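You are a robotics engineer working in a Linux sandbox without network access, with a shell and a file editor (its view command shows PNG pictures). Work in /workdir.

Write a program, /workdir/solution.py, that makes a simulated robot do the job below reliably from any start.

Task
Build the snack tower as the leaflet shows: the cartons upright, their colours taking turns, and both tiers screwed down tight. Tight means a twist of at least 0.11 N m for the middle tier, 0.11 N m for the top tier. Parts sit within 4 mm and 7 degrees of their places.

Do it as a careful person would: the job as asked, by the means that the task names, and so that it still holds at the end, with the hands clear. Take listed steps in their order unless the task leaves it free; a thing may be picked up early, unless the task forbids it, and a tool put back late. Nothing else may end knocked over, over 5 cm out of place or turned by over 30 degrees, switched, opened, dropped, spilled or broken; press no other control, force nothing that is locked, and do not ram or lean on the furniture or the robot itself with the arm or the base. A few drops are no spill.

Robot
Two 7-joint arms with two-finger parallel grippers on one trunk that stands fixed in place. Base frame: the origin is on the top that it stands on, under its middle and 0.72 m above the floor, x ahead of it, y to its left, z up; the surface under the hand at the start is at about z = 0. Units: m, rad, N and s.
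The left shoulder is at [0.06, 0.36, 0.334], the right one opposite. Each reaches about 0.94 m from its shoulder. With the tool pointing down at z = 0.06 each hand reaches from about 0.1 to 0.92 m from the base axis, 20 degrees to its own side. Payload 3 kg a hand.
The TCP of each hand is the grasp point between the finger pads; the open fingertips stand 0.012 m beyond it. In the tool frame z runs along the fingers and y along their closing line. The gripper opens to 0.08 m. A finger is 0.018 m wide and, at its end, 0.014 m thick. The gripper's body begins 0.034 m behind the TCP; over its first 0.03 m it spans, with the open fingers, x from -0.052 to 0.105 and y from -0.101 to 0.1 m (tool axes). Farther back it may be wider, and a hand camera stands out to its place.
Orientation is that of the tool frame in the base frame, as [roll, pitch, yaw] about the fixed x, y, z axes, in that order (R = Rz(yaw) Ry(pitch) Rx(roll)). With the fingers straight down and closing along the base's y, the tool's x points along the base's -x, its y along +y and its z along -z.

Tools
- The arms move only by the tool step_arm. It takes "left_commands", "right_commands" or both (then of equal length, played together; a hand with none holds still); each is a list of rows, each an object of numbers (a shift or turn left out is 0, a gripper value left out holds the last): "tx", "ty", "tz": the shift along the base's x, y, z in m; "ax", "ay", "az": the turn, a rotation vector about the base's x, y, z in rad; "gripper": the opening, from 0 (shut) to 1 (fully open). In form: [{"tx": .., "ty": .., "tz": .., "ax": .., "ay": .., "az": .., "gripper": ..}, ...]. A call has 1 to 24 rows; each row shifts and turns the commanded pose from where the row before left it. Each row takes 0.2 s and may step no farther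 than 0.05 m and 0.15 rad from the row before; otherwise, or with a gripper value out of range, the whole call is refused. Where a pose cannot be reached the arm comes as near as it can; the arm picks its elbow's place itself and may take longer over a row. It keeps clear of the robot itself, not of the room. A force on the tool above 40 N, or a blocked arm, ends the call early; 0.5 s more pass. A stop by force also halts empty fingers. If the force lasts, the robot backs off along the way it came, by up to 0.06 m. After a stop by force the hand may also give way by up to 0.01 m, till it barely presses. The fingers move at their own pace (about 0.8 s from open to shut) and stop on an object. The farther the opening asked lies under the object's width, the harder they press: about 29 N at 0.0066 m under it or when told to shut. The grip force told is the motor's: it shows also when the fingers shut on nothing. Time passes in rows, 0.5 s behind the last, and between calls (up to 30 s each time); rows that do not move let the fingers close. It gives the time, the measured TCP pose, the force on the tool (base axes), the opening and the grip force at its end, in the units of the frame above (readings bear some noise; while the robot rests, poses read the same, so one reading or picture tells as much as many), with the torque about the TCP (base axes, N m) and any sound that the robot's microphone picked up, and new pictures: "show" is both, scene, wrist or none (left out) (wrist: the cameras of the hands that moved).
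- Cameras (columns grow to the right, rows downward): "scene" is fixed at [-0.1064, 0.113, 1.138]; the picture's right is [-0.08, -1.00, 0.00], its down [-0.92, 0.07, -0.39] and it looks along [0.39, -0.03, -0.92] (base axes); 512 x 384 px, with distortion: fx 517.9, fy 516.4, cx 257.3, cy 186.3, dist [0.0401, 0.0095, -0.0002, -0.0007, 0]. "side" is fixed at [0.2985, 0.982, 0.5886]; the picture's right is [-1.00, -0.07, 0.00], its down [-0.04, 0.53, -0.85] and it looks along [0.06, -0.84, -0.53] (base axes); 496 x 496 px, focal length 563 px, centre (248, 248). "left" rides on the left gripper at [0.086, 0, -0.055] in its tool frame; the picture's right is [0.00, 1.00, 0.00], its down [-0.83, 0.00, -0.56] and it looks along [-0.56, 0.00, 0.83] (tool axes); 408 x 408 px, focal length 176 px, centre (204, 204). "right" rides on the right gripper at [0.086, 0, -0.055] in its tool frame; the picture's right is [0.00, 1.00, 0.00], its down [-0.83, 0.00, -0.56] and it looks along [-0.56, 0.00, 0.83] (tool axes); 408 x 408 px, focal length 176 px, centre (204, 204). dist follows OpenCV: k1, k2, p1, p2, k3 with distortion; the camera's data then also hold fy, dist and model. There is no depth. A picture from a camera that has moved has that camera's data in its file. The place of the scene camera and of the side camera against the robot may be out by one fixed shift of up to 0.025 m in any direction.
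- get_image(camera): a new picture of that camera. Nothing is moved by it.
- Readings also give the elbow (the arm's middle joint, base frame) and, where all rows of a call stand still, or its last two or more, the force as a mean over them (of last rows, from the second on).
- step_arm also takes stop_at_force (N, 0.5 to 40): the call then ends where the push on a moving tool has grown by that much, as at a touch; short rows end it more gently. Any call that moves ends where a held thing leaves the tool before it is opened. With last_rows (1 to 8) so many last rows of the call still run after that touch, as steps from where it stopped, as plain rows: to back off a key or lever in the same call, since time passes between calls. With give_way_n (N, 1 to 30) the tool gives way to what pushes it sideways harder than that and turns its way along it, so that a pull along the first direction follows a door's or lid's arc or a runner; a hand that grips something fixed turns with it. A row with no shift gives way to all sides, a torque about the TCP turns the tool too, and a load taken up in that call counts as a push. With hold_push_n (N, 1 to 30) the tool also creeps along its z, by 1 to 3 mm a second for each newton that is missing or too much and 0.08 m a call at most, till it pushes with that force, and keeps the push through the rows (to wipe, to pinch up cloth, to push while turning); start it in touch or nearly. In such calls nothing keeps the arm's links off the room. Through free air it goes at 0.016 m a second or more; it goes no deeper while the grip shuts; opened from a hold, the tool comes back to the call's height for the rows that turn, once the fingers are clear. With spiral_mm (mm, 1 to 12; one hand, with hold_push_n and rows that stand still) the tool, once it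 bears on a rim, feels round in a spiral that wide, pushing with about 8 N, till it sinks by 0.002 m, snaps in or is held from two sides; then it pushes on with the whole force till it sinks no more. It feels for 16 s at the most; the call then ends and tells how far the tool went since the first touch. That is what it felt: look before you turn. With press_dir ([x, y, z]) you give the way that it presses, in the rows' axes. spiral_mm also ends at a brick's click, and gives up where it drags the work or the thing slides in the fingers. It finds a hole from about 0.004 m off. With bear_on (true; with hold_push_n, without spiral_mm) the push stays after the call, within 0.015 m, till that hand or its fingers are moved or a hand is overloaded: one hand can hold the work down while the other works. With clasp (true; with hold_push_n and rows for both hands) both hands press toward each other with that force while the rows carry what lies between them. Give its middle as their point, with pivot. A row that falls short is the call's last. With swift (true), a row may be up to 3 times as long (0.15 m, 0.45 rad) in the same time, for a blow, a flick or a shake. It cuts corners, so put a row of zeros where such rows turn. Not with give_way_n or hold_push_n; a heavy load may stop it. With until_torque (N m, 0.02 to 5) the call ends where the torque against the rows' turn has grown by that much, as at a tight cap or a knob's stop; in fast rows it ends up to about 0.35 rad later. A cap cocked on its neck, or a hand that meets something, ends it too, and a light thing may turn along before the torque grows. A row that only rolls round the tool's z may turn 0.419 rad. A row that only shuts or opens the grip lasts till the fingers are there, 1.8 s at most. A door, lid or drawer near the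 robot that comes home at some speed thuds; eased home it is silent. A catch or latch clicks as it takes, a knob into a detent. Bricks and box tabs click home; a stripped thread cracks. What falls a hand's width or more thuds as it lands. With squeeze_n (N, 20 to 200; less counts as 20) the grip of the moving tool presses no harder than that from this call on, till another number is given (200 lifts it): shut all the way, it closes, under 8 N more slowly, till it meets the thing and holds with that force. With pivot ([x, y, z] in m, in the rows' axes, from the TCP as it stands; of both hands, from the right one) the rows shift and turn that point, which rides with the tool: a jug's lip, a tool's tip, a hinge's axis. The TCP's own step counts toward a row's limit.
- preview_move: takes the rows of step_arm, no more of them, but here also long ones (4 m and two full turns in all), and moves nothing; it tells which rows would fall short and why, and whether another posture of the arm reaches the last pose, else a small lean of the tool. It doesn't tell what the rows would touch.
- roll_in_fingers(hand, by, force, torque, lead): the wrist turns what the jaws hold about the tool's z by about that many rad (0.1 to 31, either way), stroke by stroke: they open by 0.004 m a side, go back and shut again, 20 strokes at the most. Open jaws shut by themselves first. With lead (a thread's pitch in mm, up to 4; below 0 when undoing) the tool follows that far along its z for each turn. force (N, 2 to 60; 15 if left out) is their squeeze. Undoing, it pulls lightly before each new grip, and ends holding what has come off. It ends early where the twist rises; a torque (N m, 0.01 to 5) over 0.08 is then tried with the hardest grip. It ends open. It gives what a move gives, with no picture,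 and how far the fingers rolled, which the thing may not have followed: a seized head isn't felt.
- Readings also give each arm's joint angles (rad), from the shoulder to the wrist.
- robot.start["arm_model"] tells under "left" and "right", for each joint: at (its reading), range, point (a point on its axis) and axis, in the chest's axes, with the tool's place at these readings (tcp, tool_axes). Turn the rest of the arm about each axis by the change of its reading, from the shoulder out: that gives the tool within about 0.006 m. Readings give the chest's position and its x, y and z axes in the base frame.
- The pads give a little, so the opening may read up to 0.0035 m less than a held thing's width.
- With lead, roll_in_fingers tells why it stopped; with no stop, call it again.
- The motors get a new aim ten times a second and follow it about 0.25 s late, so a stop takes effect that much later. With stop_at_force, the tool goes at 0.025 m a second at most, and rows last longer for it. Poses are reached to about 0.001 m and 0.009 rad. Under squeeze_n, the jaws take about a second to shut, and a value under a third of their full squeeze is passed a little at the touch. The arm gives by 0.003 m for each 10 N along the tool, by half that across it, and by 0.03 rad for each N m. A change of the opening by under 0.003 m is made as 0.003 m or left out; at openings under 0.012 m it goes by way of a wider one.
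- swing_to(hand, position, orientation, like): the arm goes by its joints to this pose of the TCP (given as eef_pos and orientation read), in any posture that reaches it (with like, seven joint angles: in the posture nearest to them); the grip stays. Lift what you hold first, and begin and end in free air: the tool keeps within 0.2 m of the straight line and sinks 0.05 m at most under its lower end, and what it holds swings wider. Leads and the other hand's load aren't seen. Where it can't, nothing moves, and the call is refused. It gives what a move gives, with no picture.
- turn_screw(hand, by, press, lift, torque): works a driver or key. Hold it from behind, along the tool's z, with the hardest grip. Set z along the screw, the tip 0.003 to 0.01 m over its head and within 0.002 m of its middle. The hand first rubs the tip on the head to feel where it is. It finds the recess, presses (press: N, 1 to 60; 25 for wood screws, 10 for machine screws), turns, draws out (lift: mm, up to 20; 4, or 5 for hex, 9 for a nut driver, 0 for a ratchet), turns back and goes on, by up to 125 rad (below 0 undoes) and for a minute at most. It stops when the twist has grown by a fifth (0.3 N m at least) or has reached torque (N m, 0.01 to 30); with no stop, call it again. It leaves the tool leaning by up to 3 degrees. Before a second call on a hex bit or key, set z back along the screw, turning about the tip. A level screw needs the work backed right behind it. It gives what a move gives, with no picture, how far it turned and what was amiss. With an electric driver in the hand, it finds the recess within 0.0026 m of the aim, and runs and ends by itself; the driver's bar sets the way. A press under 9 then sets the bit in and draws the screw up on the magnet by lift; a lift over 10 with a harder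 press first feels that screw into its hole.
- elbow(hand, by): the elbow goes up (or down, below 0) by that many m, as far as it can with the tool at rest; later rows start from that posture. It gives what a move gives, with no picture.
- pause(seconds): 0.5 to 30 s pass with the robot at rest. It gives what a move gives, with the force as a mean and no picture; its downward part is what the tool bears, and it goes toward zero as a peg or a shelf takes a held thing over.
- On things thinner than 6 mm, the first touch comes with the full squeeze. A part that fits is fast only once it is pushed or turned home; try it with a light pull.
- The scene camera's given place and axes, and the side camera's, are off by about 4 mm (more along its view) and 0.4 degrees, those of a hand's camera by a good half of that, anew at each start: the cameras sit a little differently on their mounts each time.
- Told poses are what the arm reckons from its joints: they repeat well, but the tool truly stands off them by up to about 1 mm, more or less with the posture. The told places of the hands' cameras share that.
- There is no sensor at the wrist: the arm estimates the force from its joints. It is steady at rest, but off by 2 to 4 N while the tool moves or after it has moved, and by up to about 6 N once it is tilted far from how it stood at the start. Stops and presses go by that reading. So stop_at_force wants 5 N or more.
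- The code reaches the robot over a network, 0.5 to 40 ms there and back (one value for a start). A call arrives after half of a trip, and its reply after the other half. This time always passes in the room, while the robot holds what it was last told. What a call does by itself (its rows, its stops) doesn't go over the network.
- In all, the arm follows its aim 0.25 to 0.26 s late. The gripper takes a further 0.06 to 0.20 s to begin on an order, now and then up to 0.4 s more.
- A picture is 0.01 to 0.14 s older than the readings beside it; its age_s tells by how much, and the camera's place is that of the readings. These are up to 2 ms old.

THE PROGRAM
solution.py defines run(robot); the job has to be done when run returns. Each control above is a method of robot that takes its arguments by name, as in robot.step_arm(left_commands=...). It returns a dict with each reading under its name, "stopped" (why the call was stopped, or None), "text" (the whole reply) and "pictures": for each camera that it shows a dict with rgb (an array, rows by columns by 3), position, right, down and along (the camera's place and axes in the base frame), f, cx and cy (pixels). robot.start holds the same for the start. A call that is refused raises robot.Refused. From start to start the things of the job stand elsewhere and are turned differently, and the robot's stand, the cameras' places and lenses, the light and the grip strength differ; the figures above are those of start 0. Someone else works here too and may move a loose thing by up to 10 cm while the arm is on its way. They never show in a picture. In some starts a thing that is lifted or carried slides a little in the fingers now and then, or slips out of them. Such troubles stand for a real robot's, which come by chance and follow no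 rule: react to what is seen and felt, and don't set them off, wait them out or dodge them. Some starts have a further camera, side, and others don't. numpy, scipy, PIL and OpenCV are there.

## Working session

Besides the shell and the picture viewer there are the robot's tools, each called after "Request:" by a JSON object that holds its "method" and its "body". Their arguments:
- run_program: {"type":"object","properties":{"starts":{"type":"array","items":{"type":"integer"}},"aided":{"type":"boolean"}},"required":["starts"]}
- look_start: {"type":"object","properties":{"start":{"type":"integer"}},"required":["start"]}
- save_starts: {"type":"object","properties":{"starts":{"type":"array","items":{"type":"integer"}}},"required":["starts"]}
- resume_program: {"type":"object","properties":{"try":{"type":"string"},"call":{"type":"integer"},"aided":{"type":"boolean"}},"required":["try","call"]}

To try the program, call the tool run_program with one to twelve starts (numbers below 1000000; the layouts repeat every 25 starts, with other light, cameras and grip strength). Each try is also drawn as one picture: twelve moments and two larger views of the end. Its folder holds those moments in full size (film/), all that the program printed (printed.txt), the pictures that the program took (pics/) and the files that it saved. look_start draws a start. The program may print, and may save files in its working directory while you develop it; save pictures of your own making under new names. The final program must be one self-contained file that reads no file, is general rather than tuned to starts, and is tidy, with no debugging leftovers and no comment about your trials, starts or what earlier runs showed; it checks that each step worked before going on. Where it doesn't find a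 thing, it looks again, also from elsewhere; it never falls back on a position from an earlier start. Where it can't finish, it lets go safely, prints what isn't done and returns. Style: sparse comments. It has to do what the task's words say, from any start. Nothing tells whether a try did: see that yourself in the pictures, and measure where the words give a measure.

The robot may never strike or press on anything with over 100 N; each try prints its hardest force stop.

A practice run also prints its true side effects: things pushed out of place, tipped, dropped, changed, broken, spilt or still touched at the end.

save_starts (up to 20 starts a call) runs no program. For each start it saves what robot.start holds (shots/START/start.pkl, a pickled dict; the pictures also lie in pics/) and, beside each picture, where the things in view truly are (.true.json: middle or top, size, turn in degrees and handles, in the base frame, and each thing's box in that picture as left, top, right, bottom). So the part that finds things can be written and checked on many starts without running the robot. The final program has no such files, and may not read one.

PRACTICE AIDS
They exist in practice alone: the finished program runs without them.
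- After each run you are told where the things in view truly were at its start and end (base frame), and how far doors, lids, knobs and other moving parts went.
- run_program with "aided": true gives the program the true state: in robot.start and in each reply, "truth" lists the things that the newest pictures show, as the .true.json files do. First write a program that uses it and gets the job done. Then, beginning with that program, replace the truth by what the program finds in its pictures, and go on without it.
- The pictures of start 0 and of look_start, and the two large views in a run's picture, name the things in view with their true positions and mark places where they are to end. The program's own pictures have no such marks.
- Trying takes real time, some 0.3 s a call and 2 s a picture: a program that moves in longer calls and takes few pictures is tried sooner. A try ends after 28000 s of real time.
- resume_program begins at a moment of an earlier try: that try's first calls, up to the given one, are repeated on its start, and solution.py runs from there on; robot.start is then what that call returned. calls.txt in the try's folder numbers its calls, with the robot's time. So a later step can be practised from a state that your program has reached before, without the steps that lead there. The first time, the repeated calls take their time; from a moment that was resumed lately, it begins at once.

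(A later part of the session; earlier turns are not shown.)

View /workdir/v/a.png

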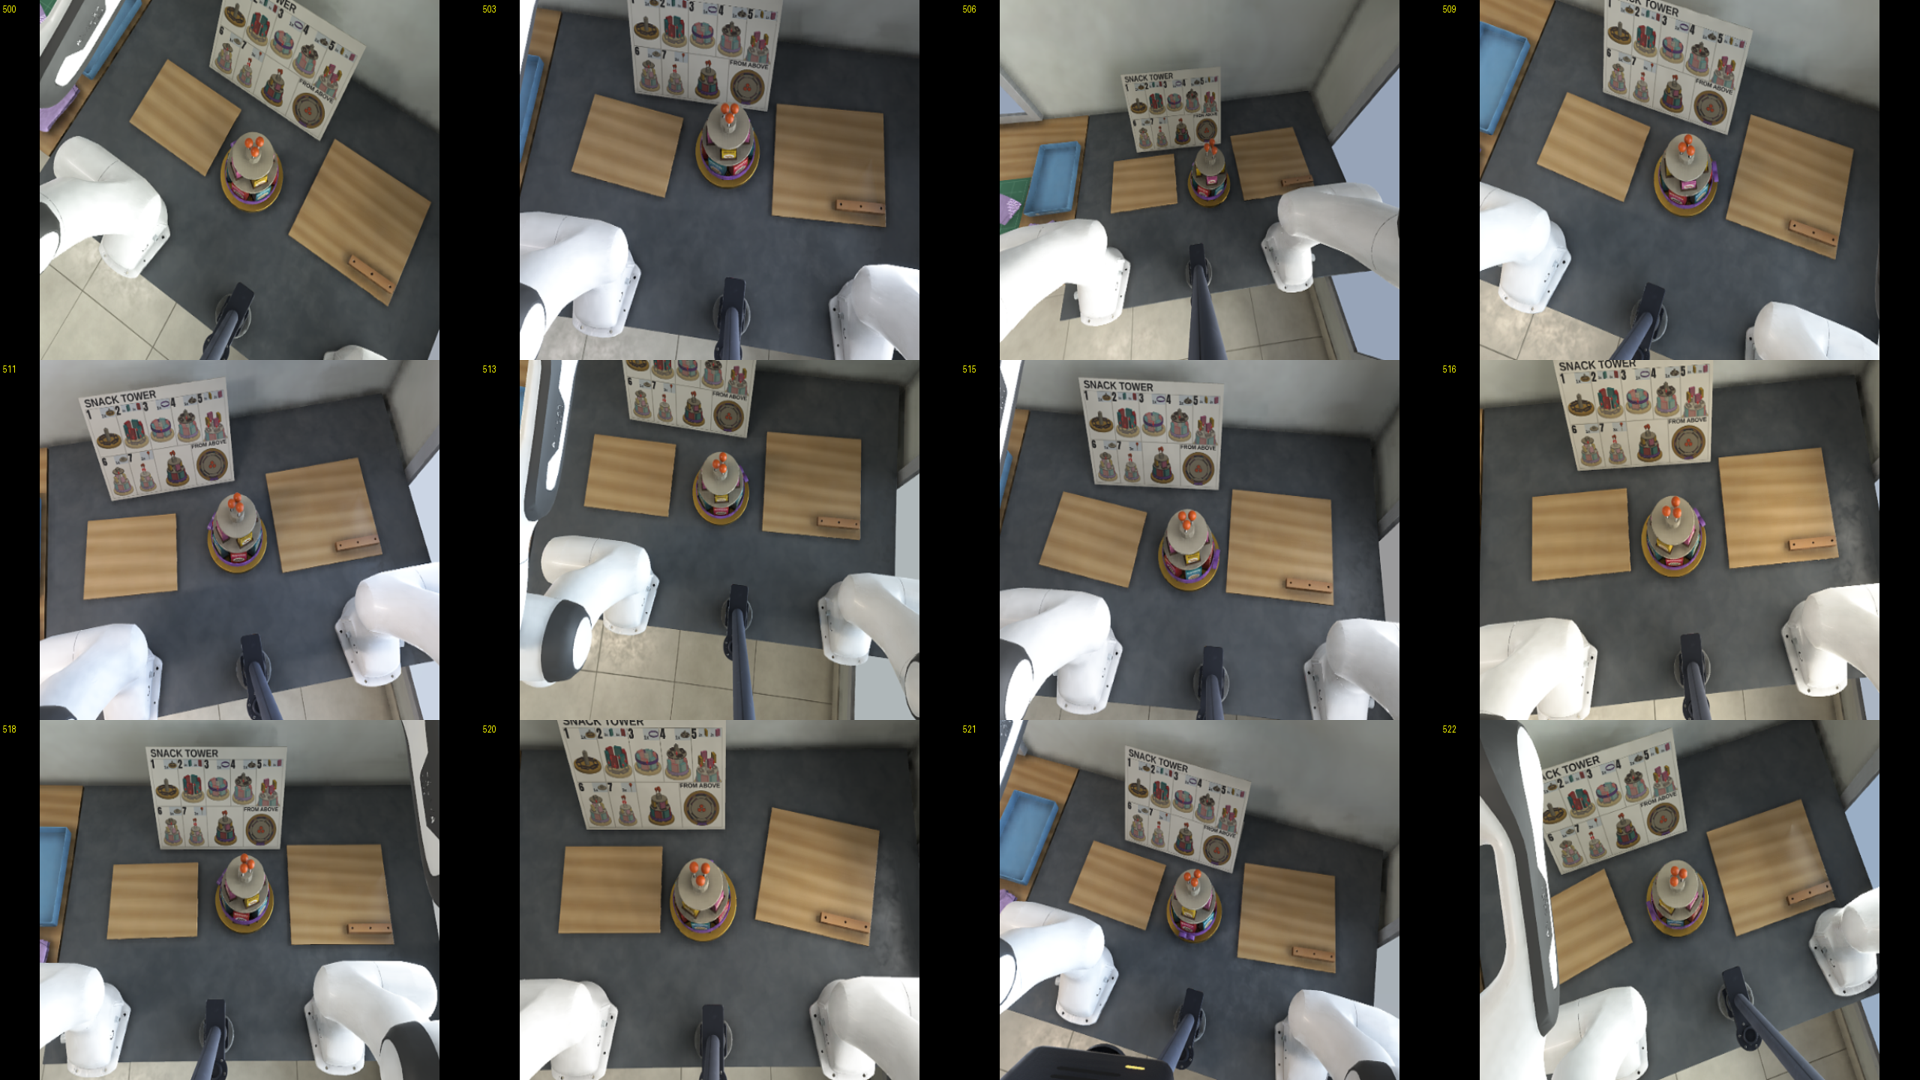

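```bash
cd /workdir && cmp solution.py solution_041.py && cmp solution.py runs/041_start500/solution.py && echo same
```

```text
same
```

Request:
{"method": "run_program", "body": {"starts": [601,602,604,605,607,608,610,612,614,617,619,623]}}

```text
start 601: the program ran to its end; ended at 876 s after 580 calls; force stops 0; side effects: none; picture: runs/042_start601/film.png
truly, at the start (base frame, m): gold tower base middle [0.332, -0.095, 0.062], turned 9.0 degrees; red biscuit carton middle [0.254, 0.3, 0.052], turned -119.0 degrees; teal biscuit carton middle [0.247, 0.153, 0.052], turned 37.0 degrees; red biscuit carton middle [0.441, 0.064, 0.052], turned 22.0 degrees; teal biscuit carton middle [0.168, 0.07, 0.024], turned -176.0 degrees; red biscuit carton middle [0.495, 0.406, 0.024], turned -106.0 degrees; teal biscuit carton middle [0.315, 0.093, 0.052], turned 84.0 degrees; pink sweet carton middle [0.465, 0.281, 0.036], turned -15.0 degrees; yellow sweet carton middle [0.291, 0.203, 0.036], turned 18.0 degrees; pink sweet carton middle [0.24, 0.361, 0.028], turned -165.0 degrees; yellow sweet carton middle [0.408, 0.235, 0.036], turned 75.0 degrees; purple ribbon hoop middle [0.529, -0.506, 0.019], turned -102.0 degrees; orange lollipop middle [0.226, -0.497, 0.012], turned 105.0 degrees; orange lollipop middle [0.315, -0.49, 0.015], turned 5.0 degrees; orange lollipop middle [0.226, -0.556, 0.007], turned 15.0 degrees; middle tier middle [0.344, -0.333, 0.047], turned -97.0 degrees
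truly, at the end (base frame, m): gold tower base middle [0.333, -0.095, 0.062], turned 8.0 degrees; red biscuit carton middle [0.389, -0.119, 0.064], turned -113.0 degrees; teal biscuit carton middle [0.277, -0.072, 0.064], turned -113.0 degrees; red biscuit carton middle [0.284, -0.132, 0.064], turned -53.0 degrees; teal biscuit carton middle [0.341, -0.156, 0.064], turned 8.0 degrees; red biscuit carton middle [0.325, -0.035, 0.064], turned -173.0 degrees; teal biscuit carton middle [0.381, -0.058, 0.064], turned -53.0 degrees; pink sweet carton middle [0.327, -0.048, 0.146], turned -173.0 degrees; yellow sweet carton middle [0.38, -0.089, 0.146], turned 97.0 degrees; pink sweet carton middle [0.338, -0.143, 0.146], turned -172.0 degrees; yellow sweet carton middle [0.285, -0.102, 0.146], turned -82.0 degrees; purple ribbon hoop middle [0.333, -0.088, 0.043], turned -171.0 degrees; orange lollipop middle [0.327, -0.084, 0.232], turned -169.0 degrees; orange lollipop middle [0.324, -0.108, 0.232], turned 77.0 degrees; orange lollipop middle [0.346, -0.099, 0.232], turned -130.0 degrees; middle tier middle [0.333, -0.095, 0.151], turned 142.0 degrees
The snack tower is built.

start 602: the program ran to its end; ended at 906 s after 610 calls; force stops 0; side effects: none; picture: runs/042_start602/film.png
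truly, at the start (base frame, m): gold tower base middle [0.343, -0.095, 0.062], turned 162.0 degrees; red biscuit carton middle [0.341, 0.076, 0.052], turned -152.0 degrees; teal biscuit carton middle [0.332, 0.31, 0.052], turned 33.0 degrees; red biscuit carton middle [0.507, 0.077, 0.039], turned -98.0 degrees; teal biscuit carton middle [0.49, 0.424, 0.024], turned 74.0 degrees; red biscuit carton middle [0.437, 0.276, 0.052], turned -111.0 degrees; teal biscuit carton middle [0.261, 0.145, 0.052], turned 87.0 degrees; pink sweet carton middle [0.36, 0.151, 0.036], turned 88.0 degrees; yellow sweet carton middle [0.251, 0.25, 0.036], turned -97.0 degrees; pink sweet carton middle [0.304, 0.147, 0.036], turned -56.0 degrees; yellow sweet carton middle [0.207, 0.108, 0.009], turned 60.0 degrees; purple ribbon hoop middle [0.506, -0.518, 0.019], turned -4.0 degrees; orange lollipop middle [0.353, -0.517, 0.015], turned 176.0 degrees; orange lollipop middle [0.156, -0.498, 0.007], turned -20.0 degrees; orange lollipop middle [0.216, -0.489, 0.007], turned -49.0 degrees; middle tier middle [0.316, -0.318, 0.047], turned -3.0 degrees
truly, at the end (base frame, m): gold tower base middle [0.342, -0.094, 0.062], turned 161.0 degrees; red biscuit carton middle [0.362, -0.037, 0.064], turned -19.0 degrees; teal biscuit carton middle [0.323, -0.151, 0.064], turned 160.0 degrees; red biscuit carton middle [0.383, -0.14, 0.064], turned 41.0 degrees; teal biscuit carton middle [0.302, -0.047, 0.064], turned 41.0 degrees; red biscuit carton middle [0.282, -0.105, 0.064], turned 102.0 degrees; teal biscuit carton middle [0.401, -0.082, 0.064], turned 101.0 degrees; pink sweet carton middle [0.296, -0.104, 0.146], turned 102.0 degrees; yellow sweet carton middle [0.332, -0.048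, 0.146], turned -168.0 degrees; pink sweet carton middle [0.389, -0.083, 0.146], turned -78.0 degrees; yellow sweet carton middle [0.351, -0.141, 0.146], turned 12.0 degrees; purple ribbon hoop middle [0.336, -0.094, 0.043], turned -74.0 degrees; orange lollipop middle [0.331, -0.082, 0.232], turned -168.0 degrees; orange lollipop middle [0.34, -0.108, 0.232], turned -156.0 degrees; orange lollipop middle [0.353, -0.089, 0.232], turned 130.0 degrees; middle tier middle [0.342, -0.094, 0.151], turned 57.0 degrees
The snack tower is built.

start 604: the program ran to its end; ended at 467 s after 264 calls; force stops 0; side effects: none; picture: runs/042_start604/film.png
truly, at the start (base frame, m): gold tower base middle [0.372, 0.106, 0.062], turned 89.0 degrees; red biscuit carton middle [0.412, 0.52, 0.052], turned 116.0 degrees; teal biscuit carton middle [0.187, 0.42, 0.011], turned 84.0 degrees; red biscuit carton middle [0.5, 0.295, 0.037], turned -88.0 degrees; teal biscuit carton middle [0.308, 0.318, 0.052], turned -179.0 degrees; red biscuit carton middle [0.523, 0.507, 0.011], turned 108.0 degrees; teal biscuit carton middle [0.333, 0.519, 0.052], turned 67.0 degrees; pink sweet carton middle [0.304, 0.446, 0.036], turned -41.0 degrees; yellow sweet carton middle [0.273, 0.228, 0.009], turned 42.0 degrees; pink sweet carton middle [0.243, 0.518, 0.036], turned 9.0 degrees; yellow sweet carton middle [0.325, 0.228, 0.019], turned 105.0 degrees; purple ribbon hoop middle [0.484, -0.364, 0.019], turned 112.0 degrees; orange lollipop middle [0.28, -0.356, 0.015], turned -168.0 degrees; orange lollipop middle [0.342, -0.302, 0.015], turned -54.0 degrees; orange lollipop middle [0.395, -0.199, 0.015], turned 125.0 degrees; middle tier middle [0.255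, -0.151, 0.046], turned -102.0 degrees
truly, at the end (base frame, m): gold tower base middle [0.372, 0.106, 0.062], turned 89.0 degrees; red biscuit carton middle [0.402, 0.053, 0.064], turned 29.0 degrees; teal biscuit carton middle [0.167, 0.331, 0.011], turned 86.0 degrees; red biscuit carton middle [0.404, 0.158, 0.064], turned 149.0 degrees; teal biscuit carton middle [0.342, 0.159, 0.064], turned -151.0 degrees; red biscuit carton middle [0.311, 0.106, 0.064], turned 90.0 degrees; teal biscuit carton middle [0.341, 0.052, 0.064], turned 150.0 degrees; pink sweet carton middle [0.38, 0.445, 0.036], turned 60.0 degrees; yellow sweet carton middle [0.273, 0.228, 0.009], turned 42.0 degrees; pink sweet carton middle [0.48, 0.585, 0.028], turned 120.0 degrees; yellow sweet carton middle [0.325, 0.228, 0.019], turned 105.0 degrees; purple ribbon hoop middle [0.484, -0.364, 0.019], turned 112.0 degrees; orange lollipop middle [0.28, -0.356, 0.015], turned -168.0 degrees; orange lollipop middle [0.342, -0.302, 0.015], turned -54.0 degrees; orange lollipop middle [0.395, -0.199, 0.015], turned 125.0 degrees; middle tier middle [0.255, -0.151, 0.046], turned -102.0 degrees
Not done: 1 x teal carton, 1 x hoop, 1 x middle tier (screwed tight), 2 x pink carton, 2 x yellow carton, 1 x top tier (screwed tight), 3 x lollipop

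start 605: the program ran to its end; ended at 955 s after 627 calls; force stops 0; side effects: none; picture: runs/042_start605/film.png
truly, at the start (base frame, m): gold tower base middle [0.254, 0.002, 0.062], turned 97.0 degrees; red biscuit carton middle [0.436, 0.445, 0.052], turned 179.0 degrees; teal biscuit carton middle [0.411, 0.225, 0.052], turned -44.0 degrees; red biscuit carton middle [0.502, 0.228, 0.039], turned -103.0 degrees; teal biscuit carton middle [0.416, 0.314, 0.052], turned -72.0 degrees; red biscuit carton middle [0.257, 0.188, 0.052], turned -98.0 degrees; teal biscuit carton middle [0.332, 0.336, 0.052], turned 101.0 degrees; pink sweet carton middle [0.209, 0.404, 0.009], turned -72.0 degrees; yellow sweet carton middle [0.281, 0.352, 0.036], turned 115.0 degrees; pink sweet carton middle [0.317, 0.421, 0.036], turned -144.0 degrees; yellow sweet carton middle [0.318, 0.172, 0.036], turned -122.0 degrees; purple ribbon hoop middle [0.46, -0.447, 0.019], turned -148.0 degrees; orange lollipop middle [0.245, -0.418, 0.012], turned 120.0 degrees; orange lollipop middle [0.302, -0.295, 0.015], turned -86.0 degrees; orange lollipop middle [0.23, -0.355, 0.007], turned -3.0 degrees; middle tier middle [0.34, -0.218, 0.047], turned -91.0 degrees
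truly, at the end (base frame, m): gold tower base middle [0.255, 0.001, 0.062], turned 96.0 degrees; red biscuit carton middle [0.291, -0.048, 0.064], turned 36.0 degrees; teal biscuit carton middle [0.23, -0.054, 0.064], turned -24.0 degrees; red biscuit carton middle [0.194, -0.004, 0.064], turned 96.0 degrees; teal biscuit carton middle [0.315, 0.008, 0.064], turned 95.0 degrees; red biscuit carton middle [0.279, 0.057, 0.064], turned -24.0 degrees; teal biscuit carton middle [0.219, 0.052, 0.064], turned -144.0 degrees; pink sweet carton middle [0.21, 0.021, 0.146], turned 65.0 degrees; yellow sweet carton middle [0.235, -0.043, 0.146], turned -23.0 degrees; pink sweet carton middle [0.299, -0.018, 0.146], turned -114.0 degrees; yellow sweet carton middle [0.275, 0.044, 0.146], turned 157.0 degrees; purple ribbon hoop middle [0.25, 0.001, 0.043], turned -84.0 degrees; orange lollipop middle [0.239, -0.001, 0.232], turned 152.0 degrees; orange lollipop middle [0.259, 0.013, 0.232], turned 87.0 degrees; orange lollipop middle [0.264, -0.011, 0.232], turned 34.0 degrees; middle tier middle [0.255, 0.001, 0.151], turned 111.0 degrees
The snack tower is built.

start 607: the program ran to its end; ended at 1017 s after 687 calls; force stops 0; side effects: none; picture: runs/042_start607/film.png
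truly, at the start (base frame, m): gold tower base middle [0.296, -0.084, 0.062], turned 72.0 degrees; red biscuit carton middle [0.414, 0.234, 0.052], turned -85.0 degrees; teal biscuit carton middle [0.286, 0.421, 0.024], turned -92.0 degrees; red biscuit carton middle [0.372, 0.299, 0.052], turned -9.0 degrees; teal biscuit carton middle [0.413, 0.149, 0.052], turned 79.0 degrees; red biscuit carton middle [0.504, 0.194, 0.034], turned -90.0 degrees; teal biscuit carton middle [0.17, 0.202, 0.02], turned -66.0 degrees; pink sweet carton middle [0.31, 0.262, 0.036], turned -145.0 degrees; yellow sweet carton middle [0.449, 0.3, 0.036], turned 147.0 degrees; pink sweet carton middle [0.206, 0.262, 0.009], turned -70.0 degrees; yellow sweet carton middle [0.317, 0.093, 0.036], turned 86.0 degrees; purple ribbon hoop middle [0.481, -0.547, 0.019], turned 83.0 degrees; orange lollipop middle [0.159, -0.518, 0.007], turned 30.0 degrees; orange lollipop middle [0.233, -0.455, 0.007], turned 16.0 degrees; orange lollipop middle [0.324, -0.53, 0.046], turned -78.0 degrees; middle tier middle [0.34, -0.32, 0.047], turned -87.0 degrees
truly, at the end (base frame, m): gold tower base middle [0.294, -0.085, 0.062], turned 70.0 degrees; red biscuit carton middle [0.341, -0.047, 0.064], turned -51.0 degrees; teal biscuit carton middle [0.351, -0.105, 0.064], turned -110.0 degrees; red biscuit carton middle [0.236, -0.064, 0.064], turned -110.0 degrees; teal biscuit carton middle [0.284, -0.025, 0.064], turned -170.0 degrees; red biscuit carton middle [0.305, -0.145, 0.064], turned 10.0 degrees; teal biscuit carton middle [0.248, -0.124, 0.064], turned 130.0 degrees; pink sweet carton middle [0.286, -0.038, 0.146], turned -169.0 degrees; yellow sweet carton middle [0.247, -0.094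, 0.146], turned 101.0 degrees; pink sweet carton middle [0.304, -0.131, 0.146], turned -169.0 degrees; yellow sweet carton middle [0.341, -0.075, 0.146], turned -79.0 degrees; purple ribbon hoop middle [0.3, -0.081, 0.043], turned 134.0 degrees; orange lollipop middle [0.282, -0.08, 0.232], turned -114.0 degrees; orange lollipop middle [0.295, -0.099, 0.232], turned 5.0 degrees; orange lollipop middle [0.307, -0.078, 0.232], turned -114.0 degrees; middle tier middle [0.294, -0.085, 0.151], turned -34.0 degrees
The snack tower is built.

start 608: the program ran to its end; ended at 857 s after 559 calls; force stops 0; side effects: none; picture: runs/042_start608/film.png
truly, at the start (base frame, m): gold tower base middle [0.353, -0.004, 0.062], turned 4.0 degrees; red biscuit carton middle [0.448, 0.304, 0.052], turned 22.0 degrees; teal biscuit carton middle [0.241, 0.323, 0.052], turned 75.0 degrees; red biscuit carton middle [0.417, 0.226, 0.052], turned 2.0 degrees; teal biscuit carton middle [0.334, 0.289, 0.052], turned 151.0 degrees; red biscuit carton middle [0.284, 0.235, 0.052], turned 64.0 degrees; teal biscuit carton middle [0.357, 0.333, 0.052], turned -2.0 degrees; pink sweet carton middle [0.458, 0.353, 0.036], turned 17.0 degrees; yellow sweet carton middle [0.422, 0.474, 0.009], turned 169.0 degrees; pink sweet carton middle [0.251, 0.411, 0.036], turned 85.0 degrees; yellow sweet carton middle [0.363, 0.393, 0.036], turned 149.0 degrees; purple ribbon hoop middle [0.479, -0.399, 0.019], turned 176.0 degrees; orange lollipop middle [0.276, -0.327, 0.015], turned -6.0 degrees; orange lollipop middle [0.359, -0.432, 0.015], turned 83.0 degrees; orange lollipop middle [0.327, -0.479, 0.01], turned -62.0 degrees; middle tier middle [0.34, -0.223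, 0.047], turned -88.0 degrees
truly, at the end (base frame, m): gold tower base middle [0.353, -0.003, 0.062], turned 1.0 degrees; red biscuit carton middle [0.406, 0.028, 0.064], turned 121.0 degrees; teal biscuit carton middle [0.301, -0.034, 0.064], turned -59.0 degrees; red biscuit carton middle [0.353, -0.065, 0.064], turned -179.0 degrees; teal biscuit carton middle [0.353, 0.058, 0.064], turned -179.0 degrees; red biscuit carton middle [0.3, 0.027, 0.064], turned -119.0 degrees; teal biscuit carton middle [0.407, -0.034, 0.064], turned 61.0 degrees; pink sweet carton middle [0.379, -0.043, 0.146], turned 32.0 degrees; yellow sweet carton middle [0.394, 0.022, 0.146], turned -58.0 degrees; pink sweet carton middle [0.328, 0.038, 0.146], turned -149.0 degrees; yellow sweet carton middle [0.312, -0.029, 0.146], turned -58.0 degrees; purple ribbon hoop middle [0.347, -0.002, 0.043], turned -119.0 degrees; orange lollipop middle [0.345, -0.016, 0.232], turned 114.0 degrees; orange lollipop middle [0.346, 0.009, 0.232], turned -162.0 degrees; orange lollipop middle [0.368, -0.002, 0.232], turned -154.0 degrees; middle tier middle [0.353, -0.003, 0.151], turned 167.0 degrees
The snack tower is built.

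start 610: the program ran to its end; ended at 1158 s after 741 calls; force stops 0; side effects: none; picture: runs/042_start610/film.png
truly, at the start (base frame, m): gold tower base middle [0.292, -0.091, 0.062], turned -179.0 degrees; red biscuit carton middle [0.436, 0.334, 0.052], turned -29.0 degrees; teal biscuit carton middle [0.38, 0.019, 0.021], turned -24.0 degrees; red biscuit carton middle [0.536, 0.283, 0.024], turned 13.0 degrees; teal biscuit carton middle [0.244, 0.025, 0.023], turned -8.0 degrees; red biscuit carton middle [0.341, 0.207, 0.052], turned -43.0 degrees; teal biscuit carton middle [0.334, 0.133, 0.052], turned 178.0 degrees; pink sweet carton middle [0.212, 0.366, 0.009], turned -140.0 degrees; yellow sweet carton middle [0.204, 0.264, 0.009], turned 110.0 degrees; pink sweet carton middle [0.49, 0.161, 0.009], turned 86.0 degrees; yellow sweet carton middle [0.311, 0.269, 0.036], turned -47.0 degrees; purple ribbon hoop middle [0.473, -0.575, 0.019], turned -157.0 degrees; orange lollipop middle [0.334, -0.528, 0.015], turned 38.0 degrees; orange lollipop middle [0.427, -0.333, 0.015], turned -4.0 degrees; orange lollipop middle [0.247, -0.447, 0.012], turned 120.0 degrees; middle tier middle [0.317, -0.343, 0.047], turned -88.0 degrees
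truly, at the end (base frame, m): gold tower base middle [0.292, -0.091, 0.062], turned 180.0 degrees; red biscuit carton middle [0.24, -0.06, 0.064], turned -120.0 degrees; red biscuit carton middle [0.292, -0.152, 0.064], turned 0.0 degrees; teal biscuit carton middle [0.24, -0.122, 0.064], turned -60.0 degrees; red biscuit carton middle [0.344, -0.061, 0.064], turned 120.0 degrees; teal biscuit carton middle [0.292, -0.03, 0.064], turned 179.0 degrees; pink sweet carton middle [0.266, -0.05, 0.146], turned 32.0 degrees; yellow sweet carton middle [0.251, -0.116, 0.146], turned 121.0 degrees; pink sweet carton middle [0.317, -0.132, 0.146], turned -149.0 degrees; yellow sweet carton middle [0.333, -0.065, 0.146], turned 121.0 degrees; purple ribbon hoop middle [0.299, -0.085, 0.043], turned 118.0 degrees; orange lollipop middle [0.294, -0.077, 0.232], turned -161.0 degrees; orange lollipop middle [0.302, -0.103, 0.232], turned -149.0 degrees; orange lollipop middle [0.28, -0.096, 0.232], turned 95.0 degrees; middle tier middle [0.292, -0.091, 0.151], turned -14.0 degrees; top tier middle [0.292, -0.091, 0.196], turned -16.0 degrees
The snack tower is built.

start 612: the program ran to its end; ended at 959 s after 627 calls; force stops 0; side effects: none; picture: runs/042_start612/film.png
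truly, at the start (base frame, m): gold tower base middle [0.344, 0.114, 0.062], turned -87.0 degrees; red biscuit carton middle [0.247, 0.449, 0.052], turned 164.0 degrees; teal biscuit carton middle [0.345, 0.541, 0.052], turned 101.0 degrees; red biscuit carton middle [0.427, 0.316, 0.052], turned -87.0 degrees; teal biscuit carton middle [0.37, 0.43, 0.052], turned -118.0 degrees; red biscuit carton middle [0.339, 0.335, 0.052], turned -120.0 degrees; teal biscuit carton middle [0.445, 0.477, 0.052], turned 143.0 degrees; pink sweet carton middle [0.28, 0.593, 0.019], turned 22.0 degrees; yellow sweet carton middle [0.247, 0.379, 0.036], turned 59.0 degrees; pink sweet carton middle [0.238, 0.311, 0.036], turned -124.0 degrees; yellow sweet carton middle [0.261, 0.218, 0.009], turned 169.0 degrees; purple ribbon hoop middle [0.526, -0.263, 0.019], turned 177.0 degrees; orange lollipop middle [0.25, -0.374, 0.007], turned -82.0 degrees; orange lollipop middle [0.184, -0.295, 0.007], turned -48.0 degrees; orange lollipop middle [0.296, -0.277, 0.015], turned 179.0 degrees; middle tier middle [0.237, -0.107, 0.047], turned -65.0 degrees
truly, at the end (base frame, m): gold tower base middle [0.343, 0.114, 0.062], turned -88.0 degrees; red biscuit carton middle [0.311, 0.166, 0.064], turned -148.0 degrees; teal biscuit carton middle [0.372, 0.168, 0.064], turned -28.0 degrees; red biscuit carton middle [0.404, 0.117, 0.064], turned 92.0 degrees; teal biscuit carton middle [0.283, 0.112, 0.064], turned 92.0 degrees; red biscuit carton middle [0.315, 0.061, 0.064], turned 152.0 degrees; teal biscuit carton middle [0.376, 0.062, 0.064], turned 32.0 degrees; pink sweet carton middle [0.364, 0.157, 0.146], turned -27.0 degrees; yellow sweet carton middle [0.301, 0.136, 0.146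], turned -117.0 degrees; pink sweet carton middle [0.322, 0.071, 0.146], turned 153.0 degrees; yellow sweet carton middle [0.386, 0.091, 0.146], turned 63.0 degrees; purple ribbon hoop middle [0.343, 0.12, 0.043], turned -146.0 degrees; orange lollipop middle [0.346, 0.129, 0.232], turned -48.0 degrees; orange lollipop middle [0.329, 0.11, 0.232], turned 87.0 degrees; orange lollipop middle [0.352, 0.105, 0.232], turned -60.0 degrees; middle tier middle [0.343, 0.114, 0.151], turned 18.0 degrees
The snack tower is built.

start 614: the program ran to its end; ended at 808 s after 536 calls; force stops 1, the hardest at 40 N; side effects: none; picture: runs/042_start614/film.png
truly, at the start (base frame, m): gold tower base middle [0.341, 0.005, 0.062], turned -87.0 degrees; red biscuit carton middle [0.45, 0.439, 0.052], turned 102.0 degrees; teal biscuit carton middle [0.261, 0.371, 0.052], turned 87.0 degrees; red biscuit carton middle [0.505, 0.147, 0.047], turned 164.0 degrees; teal biscuit carton middle [0.248, 0.237, 0.052], turned -174.0 degrees; red biscuit carton middle [0.445, 0.371, 0.052], turned -120.0 degrees; teal biscuit carton middle [0.367, 0.406, 0.052], turned -5.0 degrees; pink sweet carton middle [0.402, 0.284, 0.036], turned 65.0 degrees; yellow sweet carton middle [0.264, 0.313, 0.036], turned 133.0 degrees; pink sweet carton middle [0.268, 0.44, 0.036], turned 99.0 degrees; yellow sweet carton middle [0.317, 0.181, 0.036], turned 46.0 degrees; purple ribbon hoop middle [0.467, -0.425, 0.019], turned -155.0 degrees; orange lollipop middle [0.237, -0.414, 0.007], turned -62.0 degrees; orange lollipop middle [0.431, -0.293, 0.015], turned 175.0 degrees; orange lollipop middle [0.354, -0.429, 0.015], turned -37.0 degrees; middle tier middle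 [0.296, -0.23, 0.047], turned 30.0 degrees
truly, at the end (base frame, m): gold tower base middle [0.343, 0.003, 0.062], turned -88.0 degrees; red biscuit carton middle [0.314, -0.05, 0.064], turned -28.0 degrees; teal biscuit carton middle [0.282, 0.001, 0.064], turned -88.0 degrees; red biscuit carton middle [0.311, 0.055, 0.064], turned 32.0 degrees; teal biscuit carton middle [0.375, -0.048, 0.064], turned -149.0 degrees; red biscuit carton middle [0.404, 0.006, 0.064], turned 92.0 degrees; teal biscuit carton middle [0.37, 0.057, 0.064], turned -28.0 degrees; pink sweet carton middle [0.39, 0.007, 0.146], turned -85.0 degrees; yellow sweet carton middle [0.339, 0.05, 0.146], turned -176.0 degrees; pink sweet carton middle [0.294, 0.0, 0.146], turned -86.0 degrees; yellow sweet carton middle [0.346, -0.045, 0.146], turned -176.0 degrees; purple ribbon hoop middle [0.341, -0.001, 0.043], turned -28.0 degrees; orange lollipop middle [0.344, -0.009, 0.232], turned 144.0 degrees; orange lollipop middle [0.332, 0.009, 0.232], turned -161.0 degrees; orange lollipop middle [0.356, 0.011, 0.232], turned 46.0 degrees; middle tier middle [0.343, 0.003, 0.151], turned 49.0 degrees
The snack tower is built.

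start 617: the program ran to its end; ended at 939 s after 636 calls; force stops 0; side effects: none; picture: runs/042_start617/film.png
truly, at the start (base frame, m): gold tower base middle [0.313, 0.004, 0.062], turned 86.0 degrees; red biscuit carton middle [0.301, 0.387, 0.052], turned -107.0 degrees; teal biscuit carton middle [0.369, 0.112, 0.027], turned -19.0 degrees; red biscuit carton middle [0.194, 0.248, 0.011], turned -111.0 degrees; teal biscuit carton middle [0.337, 0.315, 0.052], turned -111.0 degrees; red biscuit carton middle [0.331, 0.238, 0.052], turned 89.0 degrees; teal biscuit carton middle [0.286, 0.107, 0.043], turned 116.0 degrees; pink sweet carton middle [0.495, 0.267, 0.013], turned 90.0 degrees; yellow sweet carton middle [0.266, 0.493, 0.009], turned 37.0 degrees; pink sweet carton middle [0.481, 0.387, 0.028], turned 104.0 degrees; yellow sweet carton middle [0.391, 0.335, 0.036], turned -82.0 degrees; purple ribbon hoop middle [0.449, -0.459, 0.017], turned -71.0 degrees; orange lollipop middle [0.215, -0.476, 0.012], turned 140.0 degrees; orange lollipop middle [0.289, -0.4, 0.015], turned -176.0 degrees; orange lollipop middle [0.32, -0.256, 0.015], turned 32.0 degrees; middle tier middle [0.211, -0.236, 0.046], turned 93.0 degrees
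truly, at the end (base frame, m): gold tower base middle [0.313, 0.004, 0.062], turned 85.0 degrees; red biscuit carton middle [0.252, 0.01, 0.064], turned 85.0 degrees; teal biscuit carton middle [0.374, -0.001, 0.064], turned 85.0 degrees; red biscuit carton middle [0.347, 0.054, 0.064], turned -35.0 degrees; teal biscuit carton middle [0.287, 0.059, 0.064], turned 26.0 degrees; red biscuit carton middle [0.339, -0.051, 0.064], turned -155.0 degrees; teal biscuit carton middle [0.279, -0.046, 0.064], turned -34.0 degrees; pink sweet carton middle [0.317, 0.052, 0.146], turned -3.0 degrees; yellow sweet carton middle [0.266, 0.006, 0.146], turned -93.0 degrees; pink sweet carton middle [0.311, -0.044, 0.146], turned -3.0 degrees; yellow sweet carton middle [0.361, 0.001, 0.146], turned -94.0 degrees; purple ribbon hoop middle [0.315, 0.0, 0.043], turned 26.0 degrees; orange lollipop middle [0.298, 0.005, 0.232], turned 148.0 degrees; orange lollipop middle [0.319, -0.01, 0.232], turned -86.0 degrees; orange lollipop middle [0.323, 0.015, 0.232], turned -178.0 degrees; middle tier middle [0.313, 0.004, 0.151], turned -138.0 degrees
The snack tower is built.

start 619: the program ran to its end; ended at 873 s after 581 calls; force stops 0; side effects: none; picture: runs/042_start619/film.png
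truly, at the start (base frame, m): gold tower base middle [0.267, 0.083, 0.062], turned 95.0 degrees; red biscuit carton middle [0.401, 0.483, 0.052], turned 77.0 degrees; teal biscuit carton middle [0.436, 0.339, 0.052], turned 120.0 degrees; red biscuit carton middle [0.251, 0.397, 0.052], turned -6.0 degrees; teal biscuit carton middle [0.403, 0.42, 0.052], turned 18.0 degrees; red biscuit carton middle [0.476, 0.209, 0.044], turned 174.0 degrees; teal biscuit carton middle [0.354, 0.302, 0.052], turned -122.0 degrees; pink sweet carton middle [0.489, 0.448, 0.009], turned 63.0 degrees; yellow sweet carton middle [0.237, 0.302, 0.036], turned -156.0 degrees; pink sweet carton middle [0.302, 0.409, 0.036], turned -100.0 degrees; yellow sweet carton middle [0.24, 0.508, 0.036], turned -67.0 degrees; purple ribbon hoop middle [0.466, -0.395, 0.019], turned 37.0 degrees; orange lollipop middle [0.218, -0.289, 0.007], turned 3.0 degrees; orange lollipop middle [0.424, -0.161, 0.015], turned 28.0 degrees; orange lollipop middle [0.349, -0.394, 0.015], turned -175.0 degrees; middle tier middle [0.219, -0.144, 0.046], turned -51.0 degrees
truly, at the end (base frame, m): gold tower base middle [0.267, 0.083, 0.062], turned 93.0 degrees; red biscuit carton middle [0.295, 0.137, 0.064], turned -27.0 degrees; teal biscuit carton middle [0.328, 0.086, 0.064], turned 93.0 degrees; red biscuit carton middle [0.206, 0.08, 0.064], turned -87.0 degrees; teal biscuit carton middle [0.24, 0.028, 0.064], turned -27.0 degrees; red biscuit carton middle [0.301, 0.032, 0.064], turned 33.0 degrees; teal biscuit carton middle [0.234, 0.134, 0.064], turned -147.0 degrees; pink sweet carton middle [0.265, 0.131, 0.146], turned 4.0 degrees; yellow sweet carton middle [0.22, 0.08, 0.146], turned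 -87.0 degrees; pink sweet carton middle [0.271, 0.035, 0.146], turned -177.0 degrees; yellow sweet carton middle [0.315, 0.085, 0.146], turned -88.0 degrees; purple ribbon hoop middle [0.27, 0.089, 0.043], turned 152.0 degrees; orange lollipop middle [0.274, 0.071, 0.232], turned -131.0 degrees; orange lollipop middle [0.275, 0.094, 0.232], turned 179.0 degrees; orange lollipop middle [0.252, 0.082, 0.232], turned 129.0 degrees; middle tier middle [0.267, 0.083, 0.151], turned -42.0 degrees
The snack tower is built.

start 623: the program ran to its end; ended at 863 s after 565 calls; force stops 0; side effects: none; picture: runs/042_start623/film.png
truly, at the start (base frame, m): gold tower base middle [0.359, 0.13, 0.062], turned -83.0 degrees; red biscuit carton middle [0.442, 0.473, 0.052], turned -111.0 degrees; teal biscuit carton middle [0.453, 0.542, 0.052], turned 128.0 degrees; red biscuit carton middle [0.394, 0.613, 0.011], turned 165.0 degrees; teal biscuit carton middle [0.444, 0.316, 0.052], turned 96.0 degrees; red biscuit carton middle [0.379, 0.47, 0.052], turned 106.0 degrees; teal biscuit carton middle [0.335, 0.312, 0.052], turned -1.0 degrees; pink sweet carton middle [0.257, 0.519, 0.036], turned -69.0 degrees; yellow sweet carton middle [0.26, 0.395, 0.036], turned 8.0 degrees; pink sweet carton middle [0.213, 0.441, 0.009], turned 86.0 degrees; yellow sweet carton middle [0.251, 0.287, 0.036], turned 76.0 degrees; purple ribbon hoop middle [0.472, -0.35, 0.018], turned 148.0 degrees; orange lollipop middle [0.216, -0.298, 0.012], turned 45.0 degrees; orange lollipop middle [0.267, -0.38, 0.015], turned -105.0 degrees; orange lollipop middle [0.345, -0.115, 0.015], turned 142.0 degrees; middle tier middle [0.22, -0.123, 0.046], turned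 -10.0 degrees
truly, at the end (base frame, m): gold tower base middle [0.358, 0.127, 0.062], turned -94.0 degrees; red biscuit carton middle [0.419, 0.123, 0.064], turned 86.0 degrees; teal biscuit carton middle [0.385, 0.072, 0.064], turned -154.0 degrees; red biscuit carton middle [0.323, 0.076, 0.064], turned 147.0 degrees; teal biscuit carton middle [0.392, 0.178, 0.064], turned 146.0 degrees; red biscuit carton middle [0.33, 0.181, 0.064], turned 27.0 degrees; teal biscuit carton middle [0.297, 0.13, 0.064], turned 86.0 degrees; pink sweet carton middle [0.38, 0.083, 0.146], turned -153.0 degrees; yellow sweet carton middle [0.401, 0.148, 0.146], turned -63.0 degrees; pink sweet carton middle [0.336, 0.169, 0.146], turned -152.0 degrees; yellow sweet carton middle [0.316, 0.104, 0.146], turned -63.0 degrees; purple ribbon hoop middle [0.353, 0.122, 0.043], turned -32.0 degrees; orange lollipop middle [0.363, 0.113, 0.232], turned -14.0 degrees; orange lollipop middle [0.343, 0.125, 0.232], turned 77.0 degrees; orange lollipop middle [0.364, 0.137, 0.232], turned 174.0 degrees; middle tier middle [0.358, 0.127, 0.151], turned -18.0 degrees
The snack tower is built.
```

View /workdir/runs/042_start604/film.png

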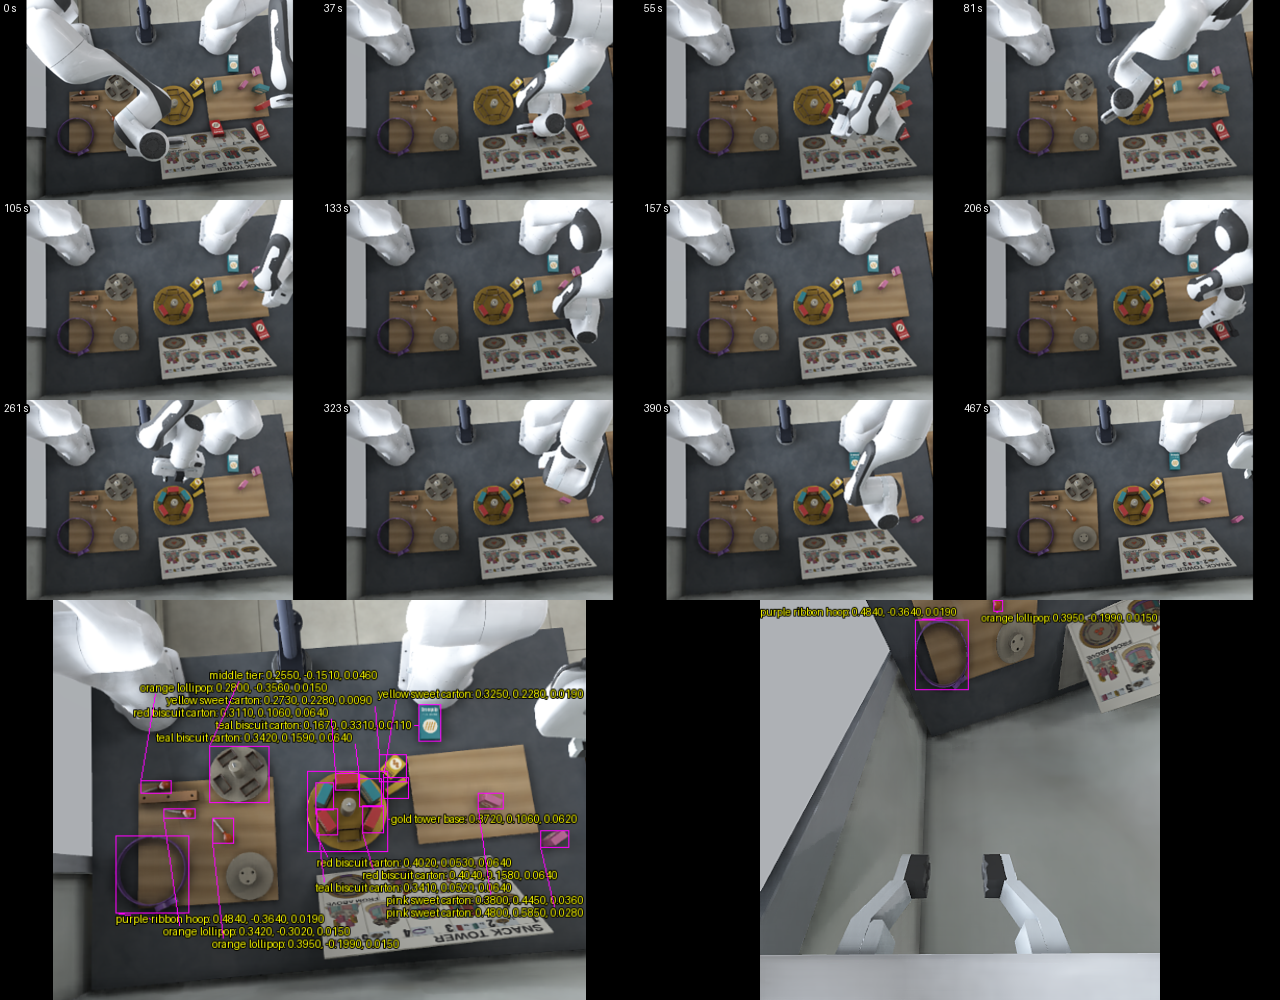

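```bash
cd /workdir && tail -70 runs/042_start604/calls.txt | awk '{printf "%s|", $0} END{print ""}'; ls runs/042_start604/pics | grep png | tail -30 | tr '\n' ' '; cat rec.py; cat pv.py; wc -l src/*.py
```

```text
191 291.1 s step_arm|192 292.2 s swing_to|193 292.2 s get_image|194 294.2 s swing_to|195 295.1 s step_arm|196 295.1 s get_image|197 299.3 s step_arm|198 299.3 s get_image|199 302.9 s step_arm|200 304.6 s step_arm|201 305.7 s step_arm|202 306.9 s swing_to|203 306.9 s get_image|204 309.2 s swing_to|205 309.2 s get_image|206 313.3 s step_arm|207 313.3 s get_image|208 314.7 s step_arm|209 316.0 s step_arm|210 316.0 s get_image|211 317.0 s step_arm|212 318.1 s step_arm|213 319.1 s swing_to|214 319.1 s get_image|215 323.1 s swing_to|216 324.2 s step_arm|217 324.2 s get_image|218 328.4 s step_arm|219 328.4 s get_image|220 330.9 s step_arm|221 332.6 s step_arm|222 334.0 s step_arm|223 336.8 s step_arm|224 339.8 s swing_to|225 342.1 s swing_to|226 342.1 s get_image|227 344.9 s swing_to|228 344.9 s get_image|229 349.4 s swing_to|230 349.4 s get_image|231 354.2 s swing_to|232 355.5 s step_arm|233 355.5 s get_image|234 359.7 s step_arm|235 359.7 s get_image|236 362.4 s swing_to|237 362.4 s get_image|238 366.9 s swing_to|239 367.0 s get_image|240 371.3 s swing_to|241 371.3 s get_image|242 390.4 s swing_to|243 390.4 s get_image|244 393.6 s swing_to|245 393.6 s get_image|246 396.3 s swing_to|247 396.3 s get_image|248 416.2 s swing_to|249 416.2 s get_image|250 419.4 s swing_to|251 419.4 s get_image|252 422.1 s swing_to|253 422.1 s get_image|254 442.3 s swing_to|255 442.3 s get_image|256 445.4 s swing_to|257 445.5 s get_image|258 448.1 s swing_to|259 448.1 s get_image|260 467.4 s swing_to|
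219_left.png 221_left.png 224_left.png 229_left.png 232_left.png 234_left.png 240_left.png 242_left.png 244_left.png 247_left.png 251_left.png 255_left.png 257_left.png 265_left.png 267_left.png 269_left.png 272_left.png 274_left.png 277_left.png 279_left.png 281_left.png 284_left.png 286_left.png 288_left.png 291_left.png 293_left.png 295_left.png 298_left.png 300_left.png 302_left.png from dev import *
import json
def pic(run,n):
    f=glob.glob(f'/workdir/runs/{run}/pics/{n:03d}_*.json')[0]; d=json.load(open(f)); d['rgb']=cv2.imread(f[:-4]+'png')[...,::-1].copy(); d['hand']=f.split('_')[-1][:-5]; return d
def pview(run,n,w,skew):
    p=pic(run,n); v=View(p,join(),skew[p['hand']]); v.blockers=join(moved(grown(hand_solids(w)[:6],.002),v.tool),BARE_FEET); v.n=n; v.hand=p['hand']; return v
def first_scene(run):
    ns=sorted(int(os.path.basename(f)[:3]) for f in glob.glob(f'/workdir/runs/{run}/pics/*.json'))[4:]
    ns=[n for n in sorted(set(int(os.path.basename(f).split('_')[0]) for f in glob.glob(f'/workdir/runs/{run}/pics/*.json'))) if n][:12]
    skew={h:camera_skew([pic(run,n) for n in ns if pic(run,n)['hand']==h],.08) for h in HANDS}
    V=[pview(run,n,.08,skew) for n in ns]; sc=Scene(); sc.find_missing(V)
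    small=[t for t in sc.things if t.shape.radius<.15]
    for h in HANDS*2:
        W=[v for v in V if v.hand==h]; skew[h]=inv(MOUNT)@camera_twist(small,W)@MOUNT@skew[h]
        for v in W: v.T=v.tool@MOUNT@skew[h]
    for t in small: sc.refine(t)
    sc.find_missing(V); sc.far_edge=find_wall(V,sc.solids()); return sc,skew
import sys,glob,cv2,numpy as np
run=sys.argv[1]; ims=[]
for n in sys.argv[2:]:
    f=glob.glob(f'/workdir/runs/{run}/pics/{int(n):03d}_*.png')[0]; im=cv2.imread(f); cv2.putText(im,n,(4,18),0,.6,(0,255,255),2); ims.append(im)
c=4 if len(ims)>6 else 3
while len(ims)%c: ims.append(0*ims[0])
cv2.imwrite('/workdir/v/a.png',np.vstack([np.hstack(ims[i:i+c]) for i in range(0,len(ims),c)]))
   238 src/s1_geom.py
   143 src/s2_models.py
   177 src/s3_vision.py
   406 src/s4_find.py
   118 src/s5_arm.py
   400 src/s6_plan.py
   557 src/s7_scene.py
   106 src/s8_robot.py
   548 src/s9_job.py
  2693 total
```

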